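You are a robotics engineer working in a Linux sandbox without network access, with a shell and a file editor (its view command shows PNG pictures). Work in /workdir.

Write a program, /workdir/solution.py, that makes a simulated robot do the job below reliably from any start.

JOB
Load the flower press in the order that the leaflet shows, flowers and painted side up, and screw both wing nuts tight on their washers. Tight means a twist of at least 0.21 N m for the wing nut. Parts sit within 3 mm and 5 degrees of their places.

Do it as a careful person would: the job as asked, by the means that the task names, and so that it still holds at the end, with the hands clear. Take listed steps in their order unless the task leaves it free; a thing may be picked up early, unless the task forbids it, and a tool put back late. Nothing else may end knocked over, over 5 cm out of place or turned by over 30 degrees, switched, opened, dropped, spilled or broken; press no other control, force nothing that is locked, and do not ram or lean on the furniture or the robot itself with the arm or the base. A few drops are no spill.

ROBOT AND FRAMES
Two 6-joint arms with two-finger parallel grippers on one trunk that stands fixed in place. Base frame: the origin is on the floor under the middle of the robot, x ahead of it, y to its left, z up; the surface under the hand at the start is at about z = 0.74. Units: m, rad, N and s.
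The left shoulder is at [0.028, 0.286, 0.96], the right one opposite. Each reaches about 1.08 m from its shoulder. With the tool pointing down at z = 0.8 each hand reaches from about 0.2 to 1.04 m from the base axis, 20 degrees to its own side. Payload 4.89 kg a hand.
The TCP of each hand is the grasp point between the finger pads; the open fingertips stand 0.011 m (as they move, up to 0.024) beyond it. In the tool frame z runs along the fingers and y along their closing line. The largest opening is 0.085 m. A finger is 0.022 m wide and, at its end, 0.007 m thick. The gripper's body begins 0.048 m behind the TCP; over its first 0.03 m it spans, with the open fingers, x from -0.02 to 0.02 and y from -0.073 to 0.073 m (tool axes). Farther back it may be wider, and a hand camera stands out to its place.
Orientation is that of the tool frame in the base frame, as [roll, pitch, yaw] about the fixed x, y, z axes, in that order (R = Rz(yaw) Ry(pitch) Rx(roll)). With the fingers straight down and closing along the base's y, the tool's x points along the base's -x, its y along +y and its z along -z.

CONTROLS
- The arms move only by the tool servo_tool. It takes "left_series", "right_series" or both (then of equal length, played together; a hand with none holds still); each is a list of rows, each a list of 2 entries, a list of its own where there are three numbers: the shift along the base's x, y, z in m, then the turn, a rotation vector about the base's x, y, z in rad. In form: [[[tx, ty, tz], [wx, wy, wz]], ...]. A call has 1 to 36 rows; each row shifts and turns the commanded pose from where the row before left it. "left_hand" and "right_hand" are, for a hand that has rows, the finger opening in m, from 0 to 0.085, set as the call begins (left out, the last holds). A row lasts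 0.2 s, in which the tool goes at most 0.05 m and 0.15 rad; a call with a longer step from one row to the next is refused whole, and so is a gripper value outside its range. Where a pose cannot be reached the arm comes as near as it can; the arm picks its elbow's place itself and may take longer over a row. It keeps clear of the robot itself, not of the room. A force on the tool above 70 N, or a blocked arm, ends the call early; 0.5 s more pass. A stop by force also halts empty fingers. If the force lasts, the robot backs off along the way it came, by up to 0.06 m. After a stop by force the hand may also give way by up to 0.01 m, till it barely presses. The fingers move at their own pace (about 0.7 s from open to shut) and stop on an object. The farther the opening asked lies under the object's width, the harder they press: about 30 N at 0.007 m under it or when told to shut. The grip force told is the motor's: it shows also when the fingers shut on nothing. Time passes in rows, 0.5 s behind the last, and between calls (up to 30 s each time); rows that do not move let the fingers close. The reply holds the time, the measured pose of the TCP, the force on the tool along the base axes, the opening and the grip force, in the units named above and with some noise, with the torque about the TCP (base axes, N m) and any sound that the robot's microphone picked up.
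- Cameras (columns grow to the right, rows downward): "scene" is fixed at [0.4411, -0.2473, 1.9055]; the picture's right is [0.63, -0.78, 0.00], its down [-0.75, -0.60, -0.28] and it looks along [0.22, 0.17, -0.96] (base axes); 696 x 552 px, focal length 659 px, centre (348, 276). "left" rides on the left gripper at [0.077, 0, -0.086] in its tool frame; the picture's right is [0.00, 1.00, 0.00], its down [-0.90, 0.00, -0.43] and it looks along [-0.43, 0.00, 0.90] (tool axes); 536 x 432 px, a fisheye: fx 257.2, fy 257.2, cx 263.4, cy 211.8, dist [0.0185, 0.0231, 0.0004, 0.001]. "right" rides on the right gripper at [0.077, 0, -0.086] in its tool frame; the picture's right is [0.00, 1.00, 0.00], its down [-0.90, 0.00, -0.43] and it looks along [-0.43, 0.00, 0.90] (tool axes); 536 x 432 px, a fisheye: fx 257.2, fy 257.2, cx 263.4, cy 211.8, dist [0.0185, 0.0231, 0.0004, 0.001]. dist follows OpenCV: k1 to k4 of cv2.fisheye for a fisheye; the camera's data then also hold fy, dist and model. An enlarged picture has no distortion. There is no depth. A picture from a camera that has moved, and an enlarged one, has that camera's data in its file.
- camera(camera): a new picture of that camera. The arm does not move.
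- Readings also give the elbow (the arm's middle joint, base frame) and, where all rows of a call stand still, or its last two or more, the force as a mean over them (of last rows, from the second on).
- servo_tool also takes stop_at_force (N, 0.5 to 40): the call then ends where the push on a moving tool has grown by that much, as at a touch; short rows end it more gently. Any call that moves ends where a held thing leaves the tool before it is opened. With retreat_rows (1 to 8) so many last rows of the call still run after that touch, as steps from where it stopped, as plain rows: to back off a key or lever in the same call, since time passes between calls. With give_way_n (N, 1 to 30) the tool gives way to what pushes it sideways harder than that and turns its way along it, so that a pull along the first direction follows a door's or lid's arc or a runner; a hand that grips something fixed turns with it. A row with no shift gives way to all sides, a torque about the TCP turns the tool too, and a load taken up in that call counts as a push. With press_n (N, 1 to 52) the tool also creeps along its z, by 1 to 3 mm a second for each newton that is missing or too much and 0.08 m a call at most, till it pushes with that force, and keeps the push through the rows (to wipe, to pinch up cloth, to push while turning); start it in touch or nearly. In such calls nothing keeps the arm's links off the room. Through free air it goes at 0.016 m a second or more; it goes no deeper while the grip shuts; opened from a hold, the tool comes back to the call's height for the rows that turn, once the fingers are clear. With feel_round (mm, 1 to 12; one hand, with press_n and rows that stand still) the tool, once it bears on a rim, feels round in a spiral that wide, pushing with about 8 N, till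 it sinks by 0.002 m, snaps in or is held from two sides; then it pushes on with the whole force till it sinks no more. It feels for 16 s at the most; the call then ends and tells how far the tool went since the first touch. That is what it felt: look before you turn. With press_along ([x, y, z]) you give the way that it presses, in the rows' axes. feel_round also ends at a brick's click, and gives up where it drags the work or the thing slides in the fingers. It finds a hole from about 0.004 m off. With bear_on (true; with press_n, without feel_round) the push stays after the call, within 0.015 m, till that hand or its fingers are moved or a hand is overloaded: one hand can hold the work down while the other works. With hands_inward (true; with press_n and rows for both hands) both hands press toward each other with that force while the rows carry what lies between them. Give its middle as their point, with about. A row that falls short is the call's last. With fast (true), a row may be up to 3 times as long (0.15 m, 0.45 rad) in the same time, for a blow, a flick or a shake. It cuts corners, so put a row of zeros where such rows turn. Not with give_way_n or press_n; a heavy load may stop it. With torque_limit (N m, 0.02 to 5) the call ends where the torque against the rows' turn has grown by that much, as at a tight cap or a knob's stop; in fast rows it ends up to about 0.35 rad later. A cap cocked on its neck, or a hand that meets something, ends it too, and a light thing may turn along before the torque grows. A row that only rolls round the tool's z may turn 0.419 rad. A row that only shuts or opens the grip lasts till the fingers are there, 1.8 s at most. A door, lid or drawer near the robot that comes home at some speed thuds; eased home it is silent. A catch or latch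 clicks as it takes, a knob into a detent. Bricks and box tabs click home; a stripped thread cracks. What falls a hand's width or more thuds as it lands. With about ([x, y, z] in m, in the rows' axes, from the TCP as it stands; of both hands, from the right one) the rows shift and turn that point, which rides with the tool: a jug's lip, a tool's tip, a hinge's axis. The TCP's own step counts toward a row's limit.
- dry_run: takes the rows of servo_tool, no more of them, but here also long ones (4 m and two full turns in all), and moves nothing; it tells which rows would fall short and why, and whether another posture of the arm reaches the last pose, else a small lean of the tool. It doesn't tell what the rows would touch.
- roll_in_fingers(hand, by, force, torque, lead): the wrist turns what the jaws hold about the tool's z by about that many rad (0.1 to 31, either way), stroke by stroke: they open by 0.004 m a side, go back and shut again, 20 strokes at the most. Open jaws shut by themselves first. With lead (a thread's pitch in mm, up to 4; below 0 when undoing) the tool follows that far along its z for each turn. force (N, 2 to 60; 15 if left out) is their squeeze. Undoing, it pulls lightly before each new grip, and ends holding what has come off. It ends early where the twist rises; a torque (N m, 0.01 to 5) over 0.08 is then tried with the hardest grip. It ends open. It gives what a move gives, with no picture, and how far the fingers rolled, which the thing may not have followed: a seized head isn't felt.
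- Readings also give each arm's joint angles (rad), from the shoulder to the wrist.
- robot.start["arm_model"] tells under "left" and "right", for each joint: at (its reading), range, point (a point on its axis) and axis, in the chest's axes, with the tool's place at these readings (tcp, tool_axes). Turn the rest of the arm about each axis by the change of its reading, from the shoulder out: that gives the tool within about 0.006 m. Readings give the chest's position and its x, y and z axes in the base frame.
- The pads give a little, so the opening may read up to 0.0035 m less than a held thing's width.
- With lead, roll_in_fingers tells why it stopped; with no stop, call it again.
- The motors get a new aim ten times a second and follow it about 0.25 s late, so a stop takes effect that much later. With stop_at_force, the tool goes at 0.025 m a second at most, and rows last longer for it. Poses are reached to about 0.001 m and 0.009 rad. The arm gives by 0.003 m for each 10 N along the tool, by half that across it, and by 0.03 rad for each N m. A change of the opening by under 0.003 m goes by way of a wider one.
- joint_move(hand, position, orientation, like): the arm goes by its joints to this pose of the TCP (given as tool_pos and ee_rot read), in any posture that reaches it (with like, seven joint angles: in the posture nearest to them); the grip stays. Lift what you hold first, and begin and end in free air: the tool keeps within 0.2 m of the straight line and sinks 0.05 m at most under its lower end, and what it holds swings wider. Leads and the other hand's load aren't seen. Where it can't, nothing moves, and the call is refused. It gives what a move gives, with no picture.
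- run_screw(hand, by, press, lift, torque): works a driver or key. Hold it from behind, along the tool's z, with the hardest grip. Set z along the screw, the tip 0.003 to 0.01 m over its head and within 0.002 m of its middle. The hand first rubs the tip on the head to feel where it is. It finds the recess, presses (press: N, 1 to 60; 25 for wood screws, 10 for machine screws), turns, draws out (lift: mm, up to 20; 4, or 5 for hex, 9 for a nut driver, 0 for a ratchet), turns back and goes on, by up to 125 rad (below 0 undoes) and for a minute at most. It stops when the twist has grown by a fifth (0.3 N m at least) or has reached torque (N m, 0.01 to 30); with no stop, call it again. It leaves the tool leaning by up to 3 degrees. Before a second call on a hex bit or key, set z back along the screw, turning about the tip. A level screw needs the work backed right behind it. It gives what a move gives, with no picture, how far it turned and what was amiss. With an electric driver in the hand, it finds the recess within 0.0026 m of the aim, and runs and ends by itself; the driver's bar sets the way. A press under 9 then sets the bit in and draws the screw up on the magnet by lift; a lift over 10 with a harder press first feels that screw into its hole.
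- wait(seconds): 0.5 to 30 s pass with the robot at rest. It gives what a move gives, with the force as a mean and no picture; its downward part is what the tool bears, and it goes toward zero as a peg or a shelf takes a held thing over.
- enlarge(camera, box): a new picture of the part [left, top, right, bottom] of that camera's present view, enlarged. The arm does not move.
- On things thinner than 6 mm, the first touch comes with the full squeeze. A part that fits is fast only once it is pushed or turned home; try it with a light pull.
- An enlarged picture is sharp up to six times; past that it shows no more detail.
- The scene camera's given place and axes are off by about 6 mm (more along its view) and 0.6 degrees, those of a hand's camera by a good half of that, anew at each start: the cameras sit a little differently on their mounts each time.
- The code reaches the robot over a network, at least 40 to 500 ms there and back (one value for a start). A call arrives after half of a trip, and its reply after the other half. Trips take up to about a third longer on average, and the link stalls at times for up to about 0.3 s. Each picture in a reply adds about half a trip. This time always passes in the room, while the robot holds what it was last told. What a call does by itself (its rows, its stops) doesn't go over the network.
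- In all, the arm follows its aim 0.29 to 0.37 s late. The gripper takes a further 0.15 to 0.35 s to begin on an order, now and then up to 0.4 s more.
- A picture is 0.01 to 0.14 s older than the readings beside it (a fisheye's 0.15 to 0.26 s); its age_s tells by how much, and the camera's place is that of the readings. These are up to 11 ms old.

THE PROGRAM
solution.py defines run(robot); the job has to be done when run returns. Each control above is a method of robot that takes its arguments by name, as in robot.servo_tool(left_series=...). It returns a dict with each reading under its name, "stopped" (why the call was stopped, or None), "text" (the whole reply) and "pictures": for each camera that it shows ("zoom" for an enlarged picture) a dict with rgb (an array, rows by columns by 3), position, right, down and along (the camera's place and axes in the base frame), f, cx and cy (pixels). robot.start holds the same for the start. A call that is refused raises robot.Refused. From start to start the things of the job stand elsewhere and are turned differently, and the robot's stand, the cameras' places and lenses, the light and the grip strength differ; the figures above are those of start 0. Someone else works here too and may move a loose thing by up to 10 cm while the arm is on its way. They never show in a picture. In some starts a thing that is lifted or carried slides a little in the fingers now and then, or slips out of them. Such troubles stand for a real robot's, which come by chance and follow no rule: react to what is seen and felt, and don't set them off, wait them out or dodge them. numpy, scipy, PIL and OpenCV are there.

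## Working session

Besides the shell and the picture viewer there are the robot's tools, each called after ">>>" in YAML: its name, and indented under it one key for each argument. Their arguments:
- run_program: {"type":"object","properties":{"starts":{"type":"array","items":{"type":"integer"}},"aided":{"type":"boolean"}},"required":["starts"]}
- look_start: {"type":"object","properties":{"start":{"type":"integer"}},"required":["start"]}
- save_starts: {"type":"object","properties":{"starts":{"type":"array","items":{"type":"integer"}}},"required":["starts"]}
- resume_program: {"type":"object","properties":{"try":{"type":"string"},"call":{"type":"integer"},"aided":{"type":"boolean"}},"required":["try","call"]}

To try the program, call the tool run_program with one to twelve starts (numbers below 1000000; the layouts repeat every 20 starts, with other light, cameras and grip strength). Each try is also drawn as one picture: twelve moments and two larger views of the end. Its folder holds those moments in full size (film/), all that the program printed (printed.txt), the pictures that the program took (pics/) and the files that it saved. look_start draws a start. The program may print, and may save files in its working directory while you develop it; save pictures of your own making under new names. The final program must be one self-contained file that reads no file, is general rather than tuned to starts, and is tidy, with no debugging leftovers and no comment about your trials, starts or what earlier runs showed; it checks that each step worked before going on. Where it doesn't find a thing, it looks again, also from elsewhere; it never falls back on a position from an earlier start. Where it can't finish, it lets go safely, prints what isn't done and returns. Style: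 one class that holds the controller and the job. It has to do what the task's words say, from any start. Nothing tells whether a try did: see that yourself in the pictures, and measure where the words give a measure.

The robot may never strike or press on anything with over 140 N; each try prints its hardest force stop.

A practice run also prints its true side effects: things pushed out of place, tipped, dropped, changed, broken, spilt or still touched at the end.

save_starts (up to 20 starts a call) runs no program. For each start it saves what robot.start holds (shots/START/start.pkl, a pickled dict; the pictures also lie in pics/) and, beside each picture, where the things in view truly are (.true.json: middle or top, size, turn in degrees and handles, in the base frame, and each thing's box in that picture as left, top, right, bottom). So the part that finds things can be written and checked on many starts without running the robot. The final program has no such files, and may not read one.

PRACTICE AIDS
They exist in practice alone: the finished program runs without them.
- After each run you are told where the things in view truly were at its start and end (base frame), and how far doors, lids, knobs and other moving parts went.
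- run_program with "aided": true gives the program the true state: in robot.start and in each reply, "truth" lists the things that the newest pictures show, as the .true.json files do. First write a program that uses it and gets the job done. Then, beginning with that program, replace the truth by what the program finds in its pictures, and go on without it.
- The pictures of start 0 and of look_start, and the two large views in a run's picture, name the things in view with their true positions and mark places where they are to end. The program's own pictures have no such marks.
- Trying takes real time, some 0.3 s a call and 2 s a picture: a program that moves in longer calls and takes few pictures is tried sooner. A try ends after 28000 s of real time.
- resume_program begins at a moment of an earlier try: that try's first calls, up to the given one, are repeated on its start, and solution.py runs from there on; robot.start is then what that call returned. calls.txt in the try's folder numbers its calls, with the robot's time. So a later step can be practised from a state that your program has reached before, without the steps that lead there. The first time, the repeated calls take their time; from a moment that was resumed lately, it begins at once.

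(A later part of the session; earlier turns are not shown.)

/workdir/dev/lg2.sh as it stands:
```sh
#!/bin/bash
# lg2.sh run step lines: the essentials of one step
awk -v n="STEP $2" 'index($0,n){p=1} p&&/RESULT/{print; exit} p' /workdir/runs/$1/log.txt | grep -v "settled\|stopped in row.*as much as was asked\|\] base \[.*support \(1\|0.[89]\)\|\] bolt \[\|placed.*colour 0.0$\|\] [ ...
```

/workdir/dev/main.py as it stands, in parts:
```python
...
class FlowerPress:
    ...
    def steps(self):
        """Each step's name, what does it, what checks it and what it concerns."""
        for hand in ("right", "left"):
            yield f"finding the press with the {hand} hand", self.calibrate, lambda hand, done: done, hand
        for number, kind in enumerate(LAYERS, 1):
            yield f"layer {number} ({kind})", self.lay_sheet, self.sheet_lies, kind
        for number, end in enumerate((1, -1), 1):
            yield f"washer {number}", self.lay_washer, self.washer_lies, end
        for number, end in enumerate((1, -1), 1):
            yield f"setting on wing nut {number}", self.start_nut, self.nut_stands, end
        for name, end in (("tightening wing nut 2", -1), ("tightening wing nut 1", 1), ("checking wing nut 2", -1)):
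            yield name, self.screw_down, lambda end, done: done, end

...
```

>>> run_program:
  starts: [172,173,174,175,176,177,178,179,180,182,186,189]
  aided: true

```text
start 172: the program ran to its end; ended at 1617 s after 725 calls; force stops 0; side effects: none; picture: runs/037_start172/film.png
truly, at the start (base frame, m): flower press base middle [0.749, 0.054, 0.77], turned 37.0 degrees; corrugated spacer middle [0.794, 0.249, 0.764], turned 7.0 degrees; flower blotter middle [0.784, 0.326, 0.763], turned 7.0 degrees; pink blotter middle [0.755, -0.151, 0.763], turned 13.0 degrees; corrugated spacer middle [0.772, -0.227, 0.764], turned 13.0 degrees; flower blotter middle [0.807, -0.379, 0.763], turned 13.0 degrees; pink blotter middle [0.765, 0.481, 0.763], turned 7.0 degrees; corrugated spacer middle [0.775, 0.404, 0.764], turned 7.0 degrees; press top board middle [0.79, -0.303, 0.767], turned 13.0 degrees; washer middle [0.675, 0.251, 0.762], turned -83.0 degrees; washer middle [0.644, -0.194, 0.762], turned -77.0 degrees; wing nut middle [0.581, 0.002, 0.749], turned -29.0 degrees; wing nut middle [0.612, 0.136, 0.749], turned 74.0 degrees; blotter tray middle [0.758, 0.362, 0.753], turned -83.0 degrees; spacer tray middle [0.76, -0.27, 0.753], turned -77.0 degrees
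truly, at the end (base frame, m): flower press base middle [0.746, 0.049, 0.77], turned 37.0 degrees; corrugated spacer middle [0.746, 0.05, 0.767], turned 37.0 degrees; flower blotter middle [0.746, 0.05, 0.762], turned 37.0 degrees; pink blotter middle [0.745, 0.049, 0.771], turned 37.0 degrees; corrugated spacer middle [0.747, 0.05, 0.774], turned 37.0 degrees; flower blotter middle [0.745, 0.049, 0.77], turned 37.0 degrees; pink blotter middle [0.746, 0.05, 0.764], turned 37.0 degrees; corrugated spacer middle [0.745, 0.05, 0.759], turned 37.0 degrees; press top board middle [0.747, 0.049, 0.781], turned 36.0 degrees; washer middle [0.768, 0.143, 0.741], turned -53.0 degrees; washer middle [0.644, -0.194, 0.762], turned -77.0 degrees; wing nut middle [0.802, 0.091, 0.802], turned 17.0 degrees; wing nut middle [0.69, 0.008, 0.802], turned 78.0 degrees; spacer tray middle [0.76, -0.27, 0.753], turned -77.0 degrees; flower press leaflet middle [1.078, -0.012, 0.873], turned -87.0 degrees; blotter tray middle [0.758, 0.362, 0.753], turned -83.0 degrees

start 173: the program ran to its end; ended at 1226 s after 664 calls; force stops 0; side effects: none; picture: runs/037_start173/film.png
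truly, at the start (base frame, m): flower press base middle [0.572, -0.062, 0.77], turned 31.0 degrees; corrugated spacer middle [0.713, 0.094, 0.764], turned -2.0 degrees; flower blotter middle [0.716, 0.172, 0.763], turned -2.0 degrees; pink blotter middle [0.676, -0.259, 0.763], turned 8.0 degrees; corrugated spacer middle [0.687, -0.337, 0.764], turned 8.0 degrees; flower blotter middle [0.71, -0.491, 0.763], turned 8.0 degrees; pink blotter middle [0.722, 0.328, 0.763], turned -2.0 degrees; corrugated spacer middle [0.719, 0.25, 0.764], turned -2.0 degrees; press top board middle [0.699, -0.414, 0.767], turned 8.0 degrees; washer middle [0.596, 0.115, 0.762], turned -92.0 degrees; washer middle [0.562, -0.293, 0.762], turned -82.0 degrees; wing nut middle [0.661, 0.471, 0.749], turned -152.0 degrees; wing nut middle [0.714, -0.064, 0.749], turned 52.0 degrees; blotter tray middle [0.696, 0.211, 0.753], turned -92.0 degrees; spacer tray middle [0.671, -0.378, 0.753], turned -82.0 degrees
truly, at the end (base frame, m): flower press base middle [0.573, -0.06, 0.77], turned 32.0 degrees; corrugated spacer middle [0.573, -0.059, 0.767], turned 32.0 degrees; flower blotter middle [0.574, -0.059, 0.762], turned 32.0 degrees; pink blotter middle [0.573, -0.06, 0.771], turned 32.0 degrees; corrugated spacer middle [0.573, -0.059, 0.774], turned 32.0 degrees; flower blotter middle [0.573, -0.059, 0.77], turned 32.0 degrees; pink blotter middle [0.573, -0.06, 0.764], turned 32.0 degrees; corrugated spacer middle [0.573, -0.059, 0.759], turned 32.0 degrees; press top board middle [0.573, -0.059, 0.781], turned 32.0 degrees; washer middle [0.514, -0.096, 0.786], turned -95.0 degrees; washer middle [0.632, -0.023, 0.786], turned -71.0 degrees; wing nut middle [0.562, 0.154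, 0.755], turned -54.0 degrees; wing nut middle [0.633, -0.023, 0.802], turned 73.0 degrees; blotter tray middle [0.689, 0.183, 0.753], turned -104.0 degrees; spacer tray middle [0.671, -0.378, 0.753], turned -82.0 degrees

start 174: the program ran to its end; ended at 1452 s after 807 calls; force stops 0; side effects: none; picture: runs/037_start174/film.png
truly, at the start (base frame, m): flower press base middle [0.635, -0.116, 0.77], turned -11.0 degrees; corrugated spacer middle [0.705, 0.112, 0.764], turned 19.0 degrees; flower blotter middle [0.68, 0.185, 0.763], turned 19.0 degrees; pink blotter middle [0.713, -0.318, 0.763], turned -7.0 degrees; corrugated spacer middle [0.703, -0.396, 0.764], turned -7.0 degrees; flower blotter middle [0.685, -0.551, 0.763], turned -7.0 degrees; pink blotter middle [0.63, 0.333, 0.763], turned 19.0 degrees; corrugated spacer middle [0.655, 0.259, 0.764], turned 19.0 degrees; press top board middle [0.694, -0.473, 0.767], turned -7.0 degrees; washer middle [0.588, 0.09, 0.762], turned -71.0 degrees; washer middle [0.593, -0.321, 0.762], turned -97.0 degrees; wing nut middle [0.489, -0.09, 0.749], turned 40.0 degrees; wing nut middle [0.573, -0.211, 0.749], turned 41.0 degrees; blotter tray middle [0.647, 0.215, 0.753], turned -71.0 degrees; spacer tray middle [0.677, -0.432, 0.753], turned -97.0 degrees
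truly, at the end (base frame, m): flower press base middle [0.634, -0.116, 0.77], turned -10.0 degrees; corrugated spacer middle [0.635, -0.117, 0.767], turned -10.0 degrees; pink blotter middle [0.634, -0.116, 0.771], turned -10.0 degrees; corrugated spacer middle [0.634, -0.116, 0.774], turned -10.0 degrees; flower blotter middle [0.633, -0.116, 0.77], turned -10.0 degrees; pink blotter middle [0.633, -0.115, 0.764], turned -10.0 degrees; press top board middle [0.634, -0.116, 0.781], turned -10.0 degrees; washer middle [0.565, -0.104, 0.786], turned 35.0 degrees; washer middle [0.703, -0.128, 0.786], turned 100.0 degrees; wing nut middle [0.703, -0.128, 0.802], turned 40.0 degrees; wing nut middle [0.565, -0.104, 0.802], turned -148.0 degrees; spacer tray middle [0.677, -0.433, 0.753], turned -97.0 degrees; blotter tray middle [0.647, 0.215, 0.753], turned -71.0 degrees; flower press leaflet middle [0.972, -0.059, 0.873], turned -87.0 degrees

start 175: the program ran to its end; ended at 839 s after 513 calls; force stops 0; side effects: none; picture: runs/037_start175/film.png
truly, at the start (base frame, m): flower press base middle [0.755, -0.013, 0.77], turned -177.0 degrees; corrugated spacer middle [0.734, 0.15, 0.764], turned 3.0 degrees; flower blotter middle [0.73, 0.228, 0.763], turned 3.0 degrees; pink blotter middle [0.713, -0.192, 0.763], turned -1.0 degrees; corrugated spacer middle [0.712, -0.27, 0.764], turned -1.0 degrees; flower blotter middle [0.709, -0.426, 0.763], turned -1.0 degrees; pink blotter middle [0.722, 0.384, 0.763], turned 3.0 degrees; corrugated spacer middle [0.726, 0.306, 0.764], turned 3.0 degrees; press top board middle [0.71, -0.348, 0.767], turned -1.0 degrees; washer middle [0.616, 0.161, 0.762], turned -87.0 degrees;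 washer middle [0.595, -0.207, 0.762], turned -91.0 degrees; wing nut middle [0.542, -0.034, 0.749], turned 112.0 degrees; wing nut middle [0.774, -0.556, 0.749], turned 87.0 degrees; blotter tray middle [0.706, 0.266, 0.753], turned -87.0 degrees; spacer tray middle [0.689, -0.308, 0.753], turned -91.0 degrees
truly, at the end (base frame, m): flower press base middle [0.755, -0.009, 0.77], turned -177.0 degrees; corrugated spacer middle [0.754, -0.008, 0.767], turned 2.0 degrees; flower blotter middle [0.756, -0.009, 0.762], turned 3.0 degrees; pink blotter middle [0.755, -0.008, 0.771], turned 2.0 degrees; corrugated spacer middle [0.755, -0.008, 0.774], turned 2.0 degrees; flower blotter middle [0.754, -0.008, 0.77], turned 2.0 degrees; pink blotter middle [0.754, -0.009, 0.764], turned 2.0 degrees; corrugated spacer middle [0.755, -0.009, 0.759], turned 2.0 degrees; press top board middle [0.755, -0.008, 0.781], turned 2.0 degrees; washer middle [0.685, -0.012, 0.786], turned -83.0 degrees; washer middle [0.825, -0.006, 0.786], turned -94.0 degrees; wing nut middle [0.685, -0.012, 0.802], turned 112.0 degrees; wing nut middle [0.825, -0.006, 0.802], turned 134.0 degrees; blotter tray middle [0.706, 0.266, 0.753], turned -87.0 degrees; flower press leaflet middle [1.019, 0.031, 0.873], turned -107.0 degrees; spacer tray middle [0.689, -0.309, 0.753], turned -91.0 degrees

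start 176: the program ran to its end; ended at 1523 s after 762 calls; force stops 0; side effects: none; picture: runs/037_start176/film.png
truly, at the start (base frame, m): flower press base middle [0.688, -0.11, 0.77], turned -78.0 degrees; corrugated spacer middle [0.749, 0.108, 0.764], turned 8.0 degrees; flower blotter middle [0.739, 0.185, 0.763], turned 8.0 degrees; pink blotter middle [0.749, -0.274, 0.763], turned 1.0 degrees; corrugated spacer middle [0.75, -0.352, 0.764], turned 1.0 degrees; flower blotter middle [0.753, -0.508, 0.763], turned 1.0 degrees; pink blotter middle [0.719, 0.34, 0.763], turned 8.0 degrees; corrugated spacer middle [0.729, 0.263, 0.764], turned 8.0 degrees; press top board middle [0.752, -0.43, 0.767], turned 1.0 degrees; washer middle [0.63, 0.109, 0.762], turned -82.0 degrees; washer middle [0.631, -0.293, 0.762], turned -89.0 degrees; wing nut middle [0.52, 0.08, 0.749], turned 140.0 degrees; wing nut middle [0.756, -0.62, 0.749], turned -36.0 degrees; spacer tray middle [0.729, -0.391, 0.753], turned -89.0 degrees; blotter tray middle [0.712, 0.221, 0.753], turned -82.0 degrees
truly, at the end (base frame, m): flower press base middle [0.672, -0.105, 0.77], turned -74.0 degrees; corrugated spacer middle [0.673, -0.106, 0.759], turned -75.0 degrees; flower blotter middle [0.673, -0.106, 0.762], turned -75.0 degrees; pink blotter middle [0.672, -0.106, 0.771], turned -74.0 degrees; corrugated spacer middle [0.672, -0.106, 0.774], turned -74.0 degrees; flower blotter middle [0.672, -0.106, 0.77], turned -75.0 degrees; pink blotter middle [0.672, -0.106, 0.764], turned -75.0 degrees; corrugated spacer middle [0.672, -0.106, 0.767], turned -75.0 degrees; press top board middle [0.672, -0.106, 0.781], turned -74.0 degrees; washer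 middle [0.724, -0.024, 0.741], turned 50.0 degrees; washer middle [0.691, -0.172, 0.786], turned -86.0 degrees; wing nut middle [0.653, -0.038, 0.802], turned 167.0 degrees; wing nut middle [0.691, -0.173, 0.802], turned 43.0 degrees; blotter tray middle [0.712, 0.222, 0.753], turned -83.0 degrees; flower press leaflet middle [0.992, -0.113, 0.873], turned -87.0 degrees; spacer tray middle [0.729, -0.391, 0.753], turned -89.0 degrees

start 177: the program ran to its end; ended at 718 s after 392 calls; force stops 0; side effects: none; picture: runs/037_start177/film.png
truly, at the start (base frame, m): flower press base middle [0.676, 0.022, 0.77], turned 150.0 degrees; corrugated spacer middle [0.683, 0.202, 0.764], turned -5.0 degrees; flower blotter middle [0.689, 0.28, 0.763], turned -5.0 degrees; pink blotter middle [0.7, -0.16, 0.763], turned -5.0 degrees; corrugated spacer middle [0.693, -0.238, 0.764], turned -5.0 degrees; flower blotter middle [0.681, -0.393, 0.763], turned -5.0 degrees; pink blotter middle [0.702, 0.436, 0.763], turned -5.0 degrees; corrugated spacer middle [0.696, 0.358, 0.764], turned -5.0 degrees; press top board middle [0.687, -0.316, 0.767], turned -5.0 degrees; washer middle [0.566, 0.229, 0.762], turned -95.0 degrees; washer middle [0.581, -0.167, 0.762], turned -95.0 degrees; wing nut middle [0.485, 0.389, 0.749], turned 23.0 degrees; wing nut middle [0.494, -0.268, 0.749], turned 17.0 degrees; spacer tray middle [0.668, -0.275, 0.753], turned -95.0 degrees; blotter tray middle [0.671, 0.321, 0.753], turned -95.0 degrees
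truly, at the end (base frame, m): flower press base middle [0.675, 0.023, 0.77], turned 150.0 degrees; corrugated spacer middle [0.676, 0.023, 0.767], turned -30.0 degrees; flower blotter middle [0.675, 0.023, 0.762], turned -30.0 degrees; pink blotter middle [0.666, -0.085, 0.741], turned -5.0 degrees; corrugated spacer middle [0.694, -0.237, 0.764], turned -5.0 degrees; flower blotter middle [0.675, 0.023, 0.77], turned -30.0 degrees; pink blotter middle [0.676, 0.023, 0.764], turned -30.0 degrees; corrugated spacer middle [0.675, 0.022, 0.759], turned -30.0 degrees; press top board middle [0.687, -0.314, 0.767], turned -5.0 degrees; washer middle [0.566, 0.229, 0.762], turned -95.0 degrees; washer middle [0.581, -0.167, 0.762], turned -95.0 degrees; wing nut middle [0.485, 0.389, 0.749], turned 23.0 degrees; wing nut middle [0.494, -0.268, 0.749], turned 17.0 degrees; spacer tray middle [0.669, -0.274, 0.753], turned -95.0 degrees; flower press leaflet middle [0.954, 0.054, 0.873], turned -88.0 degrees; blotter tray middle [0.671, 0.321, 0.753], turned -95.0 degrees

start 178: the program ran to its end; ended at 1389 s after 763 calls; force stops 0; side effects: none; picture: runs/037_start178/film.png
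truly, at the start (base frame, m): flower press base middle [0.57, 0.017, 0.77], turned -94.0 degrees; corrugated spacer middle [0.57, 0.203, 0.764], turned 4.0 degrees; flower blotter middle [0.565, 0.281, 0.763], turned 4.0 degrees; pink blotter middle [0.566, -0.164, 0.763], turned 1.0 degrees; corrugated spacer middle [0.567, -0.242, 0.764], turned 1.0 degrees; flower blotter middle [0.569, -0.398, 0.763], turned 1.0 degrees; pink blotter middle [0.554, 0.436, 0.763], turned 4.0 degrees; corrugated spacer middle [0.56, 0.359, 0.764], turned 4.0 degrees; press top board middle [0.568, -0.32, 0.767], turned 1.0 degrees; washer middle [0.451, 0.212, 0.762], turned -86.0 degrees; washer middle [0.448, -0.182, 0.762], turned -89.0 degrees; wing nut middle [0.386, -0.005, 0.749], turned -130.0 degrees; wing nut middle [0.46, -0.055, 0.749], turned -170.0 degrees; blotter tray middle [0.54, 0.318, 0.753], turned -86.0 degrees; spacer tray middle [0.545, -0.281, 0.753], turned -89.0 degrees; flower press leaflet middle [0.865, -0.081, 0.873], turned -87.0 degrees
truly, at the end (base frame, m): flower press base middle [0.571, 0.016, 0.77], turned -93.0 degrees; corrugated spacer middle [0.571, 0.017, 0.767], turned 86.0 degrees; pink blotter middle [0.571, 0.017, 0.771], turned 87.0 degrees; corrugated spacer middle [0.571, 0.016, 0.774], turned 87.0 degrees; flower blotter middle [0.571, 0.016, 0.77], turned 86.0 degrees; pink blotter middle [0.571, 0.017, 0.764], turned 87.0 degrees; corrugated spacer middle [0.571, 0.017, 0.759], turned 86.0 degrees; press top board middle [0.572, 0.017, 0.781], turned 87.0 degrees; washer middle [0.567, -0.054, 0.786], turned 133.0 degrees; washer middle [0.448, -0.182, 0.762], turned -89.0 degrees; wing nut middle [0.575, 0.086, 0.802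], turned -128.0 degrees; wing nut middle [0.566, -0.053, 0.802], turned 19.0 degrees; flower press leaflet middle [0.865, -0.081, 0.873], turned -87.0 degrees; spacer tray middle [0.545, -0.281, 0.753], turned -89.0 degrees; blotter tray middle [0.54, 0.319, 0.753], turned -86.0 degrees

start 179: the program ran to its end; ended at 1481 s after 835 calls; force stops 0; side effects: none; picture: runs/037_start179/film.png
truly, at the start (base frame, m): flower press base middle [0.68, 0.012, 0.77], turned 148.0 degrees; corrugated spacer middle [0.744, 0.171, 0.764], turned -3.0 degrees; flower blotter middle [0.747, 0.249, 0.763], turned -3.0 degrees; pink blotter middle [0.717, -0.145, 0.763], turned -1.0 degrees; corrugated spacer middle [0.715, -0.223, 0.764], turned -1.0 degrees; flower blotter middle [0.712, -0.379, 0.763], turned -1.0 degrees; pink blotter middle [0.754, 0.405, 0.763], turned -3.0 degrees; corrugated spacer middle [0.751, 0.327, 0.764], turned -3.0 degrees; press top board middle [0.713, -0.301, 0.767], turned -1.0 degrees; washer middle [0.627, 0.193, 0.762], turned -93.0 degrees; washer middle [0.599, -0.16, 0.762], turned -91.0 degrees; wing nut middle [0.542, 0.347, 0.749], turned -105.0 degrees; wing nut middle [0.534, -0.12, 0.749], turned 161.0 degrees; spacer tray middle [0.692, -0.262, 0.753], turned -91.0 degrees; blotter tray middle [0.727, 0.289, 0.753], turned -93.0 degrees
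truly, at the end (base frame, m): flower press base middle [0.682, 0.015, 0.77], turned 150.0 degrees; corrugated spacer middle [0.683, 0.015, 0.767], turned -30.0 degrees; flower blotter middle [0.682, 0.015, 0.762], turned -31.0 degrees; pink blotter middle [0.682, 0.015, 0.771], turned -31.0 degrees; corrugated spacer middle [0.682, 0.015, 0.774], turned -31.0 degrees; flower blotter middle [0.682, 0.015, 0.77], turned -30.0 degrees; pink blotter middle [0.683, 0.015, 0.764], turned -30.0 degrees; corrugated spacer middle [0.682, 0.015, 0.759], turned -30.0 degrees; press top board middle [0.683, 0.015, 0.781], turned -30.0 degrees; washer middle [0.743, -0.02, 0.786], turned -97.0 degrees; washer middle [0.709, -0.07, 0.741], turned 112.0 degrees; wing nut middle [0.622, 0.051, 0.802], turned -105.0 degrees; wing nut middle [0.743, -0.02, 0.802], turned 38.0 degrees; blotter tray middle [0.727, 0.289, 0.753], turned -93.0 degrees; flower press leaflet middle [1.027, 0.031, 0.873], turned -105.0 degrees; spacer tray middle [0.692, -0.261, 0.753], turned -91.0 degrees

start 180: the program ran to its end; ended at 595 s after 382 calls; force stops 0; side effects: none; picture: runs/037_start180/film.png
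truly, at the start (base frame, m): flower press base middle [0.777, -0.057, 0.77], turned 37.0 degrees; corrugated spacer middle [0.726, 0.104, 0.764], turned -3.0 degrees; flower blotter middle [0.73, 0.182, 0.763], turned -3.0 degrees; pink blotter middle [0.719, -0.217, 0.763], turned -2.0 degrees; corrugated spacer middle [0.716, -0.295, 0.764], turned -2.0 degrees; flower blotter middle [0.71, -0.45, 0.763], turned -2.0 degrees; pink blotter middle [0.739, 0.338, 0.763], turned -3.0 degrees; corrugated spacer middle [0.735, 0.26, 0.764], turned -3.0 degrees; press top board middle [0.713, -0.373, 0.767], turned -2.0 degrees; washer middle [0.609, 0.128, 0.762], turned -93.0 degrees; washer middle [0.6, -0.229, 0.762], turned -92.0 degrees; wing nut middle [0.741, 0.455, 0.749], turned -106.0 degrees; wing nut middle [0.768, -0.567, 0.749], turned -155.0 degrees; spacer tray middle [0.692, -0.333, 0.753], turned -92.0 degrees; blotter tray middle [0.711, 0.222, 0.753], turned -93.0 degrees
truly, at the end (base frame, m): flower press base middle [0.776, -0.057, 0.77], turned 37.0 degrees; corrugated spacer middle [0.727, 0.103, 0.764], turned -3.0 degrees; flower blotter middle [0.776, -0.056, 0.762], turned 37.0 degrees; pink blotter middle [0.719, -0.217, 0.763], turned -2.0 degrees; corrugated spacer middle [0.716, -0.295, 0.764], turned -2.0 degrees; flower blotter middle [0.71, -0.45, 0.763], turned -2.0 degrees; pink blotter middle [0.778, -0.056, 0.784], turned 36.0 degrees; corrugated spacer middle [0.776, -0.056, 0.759], turned 36.0 degrees; press top board middle [0.713, -0.373, 0.767], turned -2.0 degrees; washer middle [0.609, 0.128, 0.762], turned -93.0 degrees; washer middle [0.6, -0.229, 0.762], turned -92.0 degrees; wing nut middle [0.741, 0.455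, 0.749], turned -106.0 degrees; wing nut middle [0.768, -0.567, 0.749], turned -155.0 degrees; spacer tray middle [0.692, -0.333, 0.753], turned -92.0 degrees; flower press leaflet middle [1.0, -0.016, 0.873], turned -88.0 degrees; blotter tray middle [0.711, 0.222, 0.753], turned -93.0 degrees

start 182: the program ran to its end; ended at 1291 s after 787 calls; force stops 0; side effects: none; picture: runs/037_start182/film.png
truly, at the start (base frame, m): flower press base middle [0.606, -0.099, 0.77], turned -168.0 degrees; corrugated spacer middle [0.654, 0.082, 0.764], turned -8.0 degrees; flower blotter middle [0.665, 0.159, 0.763], turned -8.0 degrees; pink blotter middle [0.674, -0.305, 0.763], turned -1.0 degrees; corrugated spacer middle [0.674, -0.383, 0.764], turned -1.0 degrees; flower blotter middle [0.672, -0.539, 0.763], turned -1.0 degrees; pink blotter middle [0.687, 0.314, 0.763], turned -8.0 degrees; corrugated spacer middle [0.676, 0.236, 0.764], turned -8.0 degrees; press top board middle [0.673, -0.461, 0.767], turned -1.0 degrees; washer middle [0.54, 0.115, 0.762], turned -98.0 degrees; washer middle [0.556, -0.32, 0.762], turned -91.0 degrees; wing nut middle [0.456, -0.016, 0.749], turned -22.0 degrees; wing nut middle [0.739, -0.221, 0.749], turned -142.0 degrees; blotter tray middle [0.649, 0.201, 0.753], turned -98.0 degrees; spacer tray middle [0.651, -0.421, 0.753], turned -91.0 degrees
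truly, at the end (base frame, m): flower press base middle [0.607, -0.101, 0.77], turned -168.0 degrees; corrugated spacer middle [0.606, -0.102, 0.767], turned 12.0 degrees; flower blotter middle [0.606, -0.101, 0.762], turned 11.0 degrees; pink blotter middle [0.606, -0.101, 0.771], turned 12.0 degrees; corrugated spacer middle [0.607, -0.101, 0.774], turned 12.0 degrees; flower blotter middle [0.607, -0.101, 0.77], turned 12.0 degrees; pink blotter middle [0.606, -0.102, 0.764], turned 11.0 degrees; corrugated spacer middle [0.606, -0.101, 0.759], turned 12.0 degrees; press top board middle [0.607, -0.101, 0.781], turned 12.0 degrees; washer middle [0.675, -0.087, 0.788], turned -107.0 degrees; washer middle [0.675, -0.087, 0.786], turned 155.0 degrees; wing nut middle [0.538, -0.115, 0.802], turned -22.0 degrees; wing nut middle [0.675, -0.087, 0.802], turned 27.0 degrees; spacer tray middle [0.651, -0.421, 0.753], turned -91.0 degrees; flower press leaflet middle [0.931, -0.153, 0.873], turned -97.0 degrees; blotter tray middle [0.649, 0.201, 0.753], turned -98.0 degrees

start 186: the program ran to its end; ended at 748 s after 439 calls; force stops 0; side effects: none; picture: runs/037_start186/film.png
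truly, at the start (base frame, m): flower press base middle [0.761, -0.079, 0.77], turned 165.0 degrees; corrugated spacer middle [0.741, 0.128, 0.764], turned 9.0 degrees; flower blotter middle [0.729, 0.205, 0.763], turned 9.0 degrees; pink blotter middle [0.749, -0.262, 0.763], turned -6.0 degrees; corrugated spacer middle [0.741, -0.34, 0.764], turned -6.0 degrees; flower blotter middle [0.726, -0.495, 0.763], turned -6.0 degrees; pink blotter middle [0.704, 0.359, 0.763], turned 9.0 degrees; corrugated spacer middle [0.716, 0.282, 0.764], turned 9.0 degrees; press top board middle [0.734, -0.418, 0.767], turned -6.0 degrees; washer middle [0.622, 0.126, 0.762], turned -81.0 degrees; washer middle [0.63, -0.268, 0.762], turned -96.0 degrees; wing nut middle [0.563, -0.009, 0.749], turned 157.0 degrees; wing nut middle [0.564, -0.141, 0.749], turned -29.0 degrees; spacer tray middle [0.716, -0.377, 0.753], turned -96.0 degrees; blotter tray middle [0.701, 0.24, 0.753], turned -81.0 degrees
truly, at the end (base frame, m): flower press base middle [0.761, -0.079, 0.77], turned 164.0 degrees; corrugated spacer middle [0.76, -0.079, 0.767], turned -16.0 degrees; flower blotter middle [0.761, -0.08, 0.762], turned -16.0 degrees; pink blotter middle [0.751, -0.247, 0.762], turned -6.0 degrees; corrugated spacer middle [0.741, -0.34, 0.764], turned -6.0 degrees; flower blotter middle [0.792, -0.195, 0.741], turned -5.0 degrees; pink blotter middle [0.761, -0.08, 0.764], turned -15.0 degrees; corrugated spacer middle [0.761, -0.079, 0.759], turned -16.0 degrees; press top board middle [0.734, -0.418, 0.767], turned -6.0 degrees; washer middle [0.622, 0.126, 0.762], turned -81.0 degrees; washer middle [0.63, -0.268, 0.762], turned -96.0 degrees; wing nut middle [0.563, -0.009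, 0.749], turned 157.0 degrees; wing nut middle [0.564, -0.141, 0.749], turned -29.0 degrees; spacer tray middle [0.716, -0.377, 0.753], turned -96.0 degrees; flower press leaflet middle [1.001, -0.015, 0.873], turned -97.0 degrees; blotter tray middle [0.701, 0.24, 0.753], turned -81.0 degrees

start 189: the program ran to its end; ended at 1416 s after 733 calls; force stops 0; side effects: none; picture: runs/037_start189/film.png
truly, at the start (base frame, m): flower press base middle [0.622, -0.058, 0.77], turned -171.0 degrees; corrugated spacer middle [0.607, 0.086, 0.764], turned -7.0 degrees; flower blotter middle [0.616, 0.163, 0.763], turned -7.0 degrees; pink blotter middle [0.601, -0.263, 0.763], turned 12.0 degrees; corrugated spacer middle [0.618, -0.339, 0.764], turned 12.0 degrees; flower blotter middle [0.651, -0.491, 0.763], turned 12.0 degrees; pink blotter middle [0.633, 0.318, 0.763], turned -7.0 degrees; corrugated spacer middle [0.624, 0.24, 0.764], turned -7.0 degrees; press top board middle [0.635, -0.415, 0.767], turned 12.0 degrees; washer middle [0.491, 0.116, 0.762], turned -97.0 degrees; washer middle [0.49, -0.305, 0.762], turned -78.0 degrees; wing nut middle [0.708, 0.406, 0.749], turned 23.0 degrees; wing nut middle [0.681, -0.152, 0.749], turned -168.0 degrees; blotter tray middle [0.598, 0.204, 0.753], turned -97.0 degrees; spacer tray middle [0.605, -0.382, 0.753], turned -78.0 degrees; flower press leaflet middle [0.891, 0.019, 0.873], turned -87.0 degrees
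truly, at the end (base frame, m): flower press base middle [0.619, -0.059, 0.77], turned -171.0 degrees; corrugated spacer middle [0.619, -0.058, 0.767], turned 9.0 degrees; flower blotter middle [0.62, -0.058, 0.762], turned 9.0 degrees; pink blotter middle [0.619, -0.058, 0.771], turned 9.0 degrees; corrugated spacer middle [0.62, -0.059, 0.774], turned 9.0 degrees; flower blotter middle [0.619, -0.058, 0.77], turned 9.0 degrees; pink blotter middle [0.619, -0.058, 0.764], turned 9.0 degrees; corrugated spacer middle [0.619, -0.058, 0.759], turned 9.0 degrees; press top board middle [0.619, -0.059, 0.781], turned 9.0 degrees; washer middle [0.547, -0.01, 0.741], turned -122.0 degrees; washer middle [0.688, -0.047, 0.786], turned -80.0 degrees; wing nut middle [0.55, -0.07, 0.802], turned -7.0 degrees; wing nut middle [0.689, -0.048, 0.802], turned 77.0 degrees; blotter tray middle [0.598, 0.204, 0.753], turned -97.0 degrees; spacer tray middle [0.605, -0.382, 0.753], turned -78.0 degrees; flower press leaflet middle [0.891, 0.019, 0.873], turned -87.0 degrees
```

```bash
cd /workdir; for d in runs/037_*; do echo "== $d: $(grep -h 'RESULT\|Traceback' $d/log.txt | sed 's/^\[[^]]*\] RESULT //; s/setting on wing //; s/ dropped/ d/' | tr '\n' ';')"; done
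```

```text
== runs/037_start172: washer 1 d FAIL 11 469;washer 2 plain FAIL 11 479;nut 1 plain OK 1 101;nut 2 d OK 3 150;
== runs/037_start173: washer 2 d OK 2 97;nut 1 d OK 2 100;nut 2 d FAIL 12 552;
== runs/037_start174: layer 3 (pink blotter) d OK 2 67;layer 4 (spacer) d OK 2 73;layer 5 (flower blotter) d OK 3 234;washer 1 d OK 4 210;washer 2 d OK 2 132;nut 1 d OK 2 86;nut 2 d OK 3 413;
== runs/037_start175: layer 2 (flower blotter) d OK 2 78;layer 5 (flower blotter) d OK 2 74;layer 8 (top board) d OK 4 266;nut 1 plain OK 1 74;nut 2 plain OK 1 48;
== runs/037_start176: layer 1 (spacer) d OK 2 71;layer 4 (spacer) plain OK 3 179;washer 1 d OK 2 92;washer 2 d FAIL 12 503;nut 1 d OK 2 252;nut 2 d OK 2 110;
== runs/037_start177: layer 6 (pink blotter) d FAIL 12 491;
== runs/037_start178: washer 1 d FAIL 12 359;washer 2 plain OK 4 282;nut 1 d OK 2 84;nut 2 d OK 3 308;
== runs/037_start179: layer 4 (spacer) d OK 2 64;washer 1 d OK 5 383;washer 2 d FAIL 11 533;nut 1 d OK 2 124;nut 2 d OK 2 77;
== runs/037_start180: layer 1 (spacer) d OK 2 62;layer 3 (pink blotter) d OK 2 72;layer 4 (spacer) plain FAIL 12 373;
== runs/037_start182: washer 1 d OK 5 236;washer 2 d FAIL 12 572;nut 1 d OK 2 118;nut 2 plain OK 1 38;
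== runs/037_start186: layer 5 (flower blotter) d FAIL 12 562;
== runs/037_start189: layer 3 (pink blotter) d OK 2 82;layer 4 (spacer) d OK 2 81;washer 1 d OK 3 194;washer 2 d FAIL 12 549;nut 1 d OK 3 150;nut 2 d OK 2 96;
```

```bash
cd /workdir; dev/lg2.sh 037_start172 "washer 1" 42; echo; dev/lg2.sh 037_start176 "washer 2" 40
```

```text
[v64] STEP washer 1
[v67] small washer [0.674  0.2514 0.7627] 0.0 support 1.0
[v71] small washer [0.674  0.2517 0.7629] 0.0 support 1.0
[v71] take depth 0.0069 along 0.0 lean 0.0 of 0.008
[v71] grip 0.0179 31.6 [0.4, 0.0, 0.6] [-1.12  0.   16.81]
[v71] DROP 7 11 [0.7359, 0.1751, 0.8336]
[v71] SETBACK slip
[v73] small washer [0.7997 0.0941 0.7828] 0.649 support 0.5
[v76] small washer [0.7659 0.1431 0.7422] -0.0 support 1.0
[v80] small washer [0.7659 0.1432 0.7422] 0.0 support 1.0
[v80] take depth -0.0149 along 0.0 lean 0.0 of 0.008
[v80] tipped: short 0.0235 -2.1
[v80] tipped: short 0.0079 2.1
[v80] tipped: short 0.0244 -1.5
[v80] tipped: short 0.0158 1.5
[v80] tipped: short 0.0208 -2.6
[v80] tipped: short 0.0205 0.9
[v80] tipped: short 0.0141 2.6
[v80] TEXT left hand out of reach, approached as far as the arm can: row 24 (row 24: joint 3 at its end (1 is at the sho
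[v80] TEXT left hand out of reach, approached as far as the arm can: row 2 (row 2: joint 3 at its end (1 is at the shoul
[v80] TEXT left hand out of reach, approached as far as the arm can: row 1 (row 1: joint 3 at its end (1 is at the shoul
[v80] TEXT left hand out of reach, approached as far as the arm can: row 1 (row 1: joint 3 at its end (1 is at the shoul
[v80] TEXT left hand out of reach, approached as far as the arm can: row 1 (row 1: joint 3 at its end (1 is at the shoul
[v80] TEXT left hand out of reach, approached as far as the arm can: row 1 (row 1: joint 3 at its end (1 is at the shoul
[v80] TEXT left hand out of reach, approached as far as the arm can: row 1 (row 1: joint 3 at its end (1 is at the shoul
[v80] TEXT left hand out of reach, approached as far as the arm can: row 1 (row 1: joint 3 at its end (1 is at the shoul
[v80] TEXT left hand out of reach, approached as far as the arm can: row 1 (row 1: joint 3 at its end (1 is at the shoul
[v80] TEXT left hand out of reach, approached as far as the arm can: row 1 (row 1: joint 3 at its end (1 is at the shoul
[v80] TEXT left hand out of reach, approached as far as the arm can: row 3 (row 3: joint 3 at its end (1 is at the shoul
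[v80] tipped: short 0.0473 -0.9
[v80] SETBACK the fingers cannot get round the washer
[v80] TEXT left hand out of reach, approached as far as the arm can: row 2 (row 2: joint 3 at its end (1 is at the shoul
[v80] SETBACK a pose is out of reach
[v82] small washer [0.7995 0.0934 0.7839] 0.647 support 0.45
[v85] small washer [0.7659 0.1432 0.7422] -0.0 support 1.0
[v89] small washer [0.7661 0.1434 0.7421] -0.0 support 1.0
[v89] take depth -0.0149 along 0.0 lean 0.0 of 0.008
[v89] tipped: short 0.0247 -1.5
[v89] tipped: short 0.0186 1.5
[v89] tipped: short 0.021 -2.6
[v89] tipped: short 0.0207 0.9
[v89] tipped: short 0.0101 2.6

[v92] STEP washer 2
[v96] small washer [0.6299 0.1097 0.7628] -0.0 support 1.0
[v100] small washer [0.63   0.1099 0.7625] -0.0 support 1.0
[v100] take depth 0.0081 along 0.0 lean 0.0 of 0.008
[v100] grip 0.0178 20.4 [0.2, -0.9, 0.6] [-0.37  0.   14.77]
[v100] DROP 4 10 [0.6304, 0.1102, 0.8106]
[v100] SETBACK slip
[v102] small washer [ 0.6624 -0.0421  0.7823] -1.282 support 0.5
[v105] small washer [0.6369 0.0942 0.7496] 0.0 support 1.0
[v109] small washer [0.6368 0.094  0.7497] 0.0 support 1.0
[v109] take depth -0.0143 along 0.0 lean 0.0 of 0.008
[v109] tipped: short 0.0117 -2.1
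[v109] tipped: short 0.0042 2.1
[v109] grip 0.0169 6.2 [0.1, -0.3, 1.8] [-10.87   0.    22.12]
[v109] TEXT left hand out of reach, approached as far as the arm can: row 22 (row 22: joint 3 at its end (1 is at the sh
[v109] TEXT left hand out of reach, approached as far as the arm can: row 1 (row 1: joint 3 at its end (1 is at the shou
[v110] SETBACK slip
[v110] TEXT heard: thud
[v112] small washer [ 0.6623 -0.0419  0.7826] -1.281 support 0.48
[v115] small washer [0.647  0.0272 0.7416] -0.0 support 1.0
[v119] small washer [0.6471 0.0273 0.7419] 0.0 support 1.0
[v119] take depth -0.0081 along 0.0 lean 0.0 of 0.008
[v119] tipped: short 0.0043 2.1
[v119] grip 0.0162 6.3 [-0.6, -0.1, 1.8] [-11.38   0.    21.74]
[v119] TEXT left hand out of reach, approached as far as the arm can: row 22 (row 22: joint 3 at its end (1 is at the sh
[v119] TEXT left hand out of reach, approached as far as the arm can: row 1 (row 1: joint 3 at its end (1 is at the shou
[v121] held [-12.5   -0.    23.54] [   1. -855.   -2.] support 0.77
[v121] board [0. 0. 0.] support 0.0
[v123] TEXT left hand out of reach, approached as far as the arm can: row 11 (row 11: joint 3 at its end (1 is at the sh
[v125] held [-11.97  -0.    23.84] [   1. -855.   -2.] support 0.74
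[v125] TEXT left hand out of reach, approached as far as the arm can: row 2 (row 2: joint 3 at its end (1 is at the shou
[v125] TEXT heard: thud
[v125]  1 (left hand): the held thing left the tool; [0.7181, -0.0268, 0.8972]
[v125] SETBACK slip
[v127] small washer [ 0.6624 -0.0424  0.7819] -1.281 support 0.5
[v130] small washer [ 0.7235 -0.0238  0.7412] 0.0 support 1.0
[v134] small washer [ 0.7236 -0.0239  0.7414] 0.0 support 1.0
[v134] take depth 0.0014 along 0.0 lean 0.0 of 0.008
[v134] TEXT left hand out of reach, approached as far as the arm can: row 8 (row 8: joint 3 at its end (1 is at the shou
[v134] TEXT left hand out of reach, approached as far as the arm can: row 2 (row 2: joint 3 at its end (1 is at the shou
```

```bash
cd /workdir; dev/lg2.sh 037_start182 "washer 1" 50; echo; dev/lg2.sh 037_start189 "washer 2" 36
```

```text
[v61] STEP washer 1
[v64] small washer [ 0.5561 -0.3208  0.7623] 0.0 support 1.0
[v68] small washer [ 0.5564 -0.3208  0.7625] 0.0 support 0.98
[v68] take depth 0.0077 along 0.0 lean 0.0 of 0.008
[v68] grip 0.018 32.3 [0.6, 0.3, -0.4] [ 0.63  0.   15.99]
[v68] DROP 6 13 [0.5877, -0.2625, 0.8286]
[v68] SETBACK slip
[v70] small washer [ 0.6742 -0.0843  0.7528] 0.219 support 0.31
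[v73] small washer [ 0.6068 -0.2231  0.742 ] 0.0 support 1.0
[v77] small washer [ 0.6068 -0.2234  0.7417] -0.0 support 1.0
[v77] take depth 0.0016 along 0.0 lean 0.0 of 0.008
[v77] tipped: short 0.0103 2.1
[v77] tipped: short 0.0042 -2.1
[v77] grip 0.0165 9.8 [-0.3, 0.7, 0.5] [-10.58   0.    22.25]
[v77]  34 (right hand): the held thing left the tool; the commanded pose is now th [0.6649, -0.0977, 0.8627]
[v77] SETBACK slip
[v79] small washer [ 0.6745 -0.0858  0.7569] 0.219 support 0.28
[v82] small washer [ 0.6594 -0.1118  0.7871] -0.0 support 1.0
[v86] small washer [ 0.6594 -0.1118  0.7867] 0.0 support 1.0
[v86] take depth 0.0009 along 0.0 lean 0.0 of 0.008
[v86] tipped: short 0.0044 -2.1
[v86] grip 0.0138 0.1 [0.0, -0.7, 3.2] [-12.19   0.    22.63]
[v86] SETBACK slip
[v88] small washer [ 0.6743 -0.0859  0.7568] 0.218 support 0.34
[v91] small washer [ 0.6586 -0.1109  0.787 ] 0.0 support 1.0
[v95] small washer [ 0.6584 -0.1109  0.7869] 0.0 support 1.0
[v95] take depth 0.0017 along 0.0 lean 0.0 of 0.008
[v95] tipped: short 0.0042 1.5
[v95] grip 0.0164 9.5 [0.7, 0.3, 1.3] [-10.64   0.    21.88]
[v97] held [-11.94   0.    22.36] [   3. -848.   -3.] support 0.73
[v97] board [0. 0. 0.] support 0.0
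[v99]  33 (right hand): the held thing left the tool; the commanded pose is now th [0.6734, -0.0823, 0.8657]
[v99] SETBACK slip
[v101] small washer [ 0.6736 -0.0866  0.7757] 0.22 support 0.48
[v106] small washer [0.5398 0.1154 0.7626] 0.0 support 0.99
[v110] small washer [0.5398 0.115  0.7623] 0.0 support 0.98
[v110] take depth 0.0084 along 0.0 lean 0.0 of 0.008
[v110] grip 0.0176 32.7 [-0.7, 0.3, -0.5] [ 0.45  0.   15.37]
[v112] held [ 0.45  0.   15.98] [-5. -0. -7.] support 0.86
[v112] board [ 1.4  0.2 -0.5] support 0.75
[v112] in: short 0.0089
[v112] pressed: short 0.0032 [ 0.4 -0.6] [0.1, 0.1, 0.5]
[v114] small washer [ 0.6747 -0.0861  0.7891] 0.212 support 0.7
[v114] RESULT washer 1 dropped OK 5 236

[v95] STEP washer 2
[v99] small washer [0.4916 0.1159 0.7626] -0.0 support 0.98
[v103] small washer [0.4917 0.1158 0.7627] 0.0 support 1.0
[v103] take depth 0.0071 along 0.0 lean 0.0 of 0.008
[v103] grip 0.0177 23.0 [-0.2, 0.7, 0.9] [-0.08  0.   16.43]
[v103] DROP 7 11 [0.5223, 0.0231, 0.8297]
[v103] SETBACK slip
[v105] small washer [ 0.5503 -0.0683  0.801 ] 0.147 support 0.38
[v108] small washer [ 0.5333 -0.0078  0.7415] 0.0 support 1.0
[v112] small washer [ 0.5332 -0.0079  0.7417] 0.0 support 1.0
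[v112] take depth -0.0152 along 0.0 lean 0.0 of 0.008
[v112] tipped: short 0.0292 -2.1
[v112] tipped: short 0.009 2.1
[v112] tipped: short 0.0217 -1.5
[v112] tipped: short 0.0059 1.5
[v112] tipped: short 0.0192 -2.6
[v112] tipped: short 0.0122 0.9
[v112] TEXT left hand out of reach, approached as far as the arm can: row 13 (row 13: joint 6 at its end (1 is at the sh
[v112] TEXT left hand out of reach, approached as far as the arm can: row 6 (row 6: joint 6 at its end (1 is at the shou
[v112] TEXT left hand out of reach, approached as far as the arm can: row 2 (row 2: joint 6 at its end (1 is at the shou
[v112] TEXT left hand out of reach, approached as far as the arm can: row 1 (row 1: joint 6 at its end (1 is at the shou
[v112] TEXT left hand out of reach, approached as far as the arm can: row 1 (row 1: joint 6 at its end (1 is at the shou
[v112] TEXT left hand out of reach, approached as far as the arm can: row 1 (row 1: joint 6 at its end (1 is at the shou
[v112] TEXT left hand out of reach, approached as far as the arm can: row 1 (row 1: joint 6 at its end (1 is at the shou
[v112] TEXT left hand out of reach, approached as far as the arm can: row 1 (row 1: joint 6 at its end (1 is at the shou
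[v112] TEXT left hand out of reach, approached as far as the arm can: row 1 (row 1: joint 6 at its end (1 is at the shou
[v112] TEXT left hand out of reach, approached as far as the arm can: row 1 (row 1: joint 6 at its end (1 is at the shou
[v112] TEXT left hand out of reach, approached as far as the arm can: row 3 (row 3: joint 6 at its end (1 is at the shou
[v112] tipped: short 0.013 2.6
[v112] tipped: short 0.0244 -0.9
[v112] SETBACK the fingers cannot get round the washer
[v114] small washer [ 0.5519 -0.0698  0.7741] 0.151 support 0.36
[v118] small washer [ 0.5334 -0.0078  0.7414] -0.0 support 0.95
[v122] small washer [ 0.5333 -0.0079  0.7419] 0.0 support 1.0
[v122] take depth -0.0151 along 0.0 lean 0.0 of 0.008
[v122] tipped: short 0.0073 2.1
```

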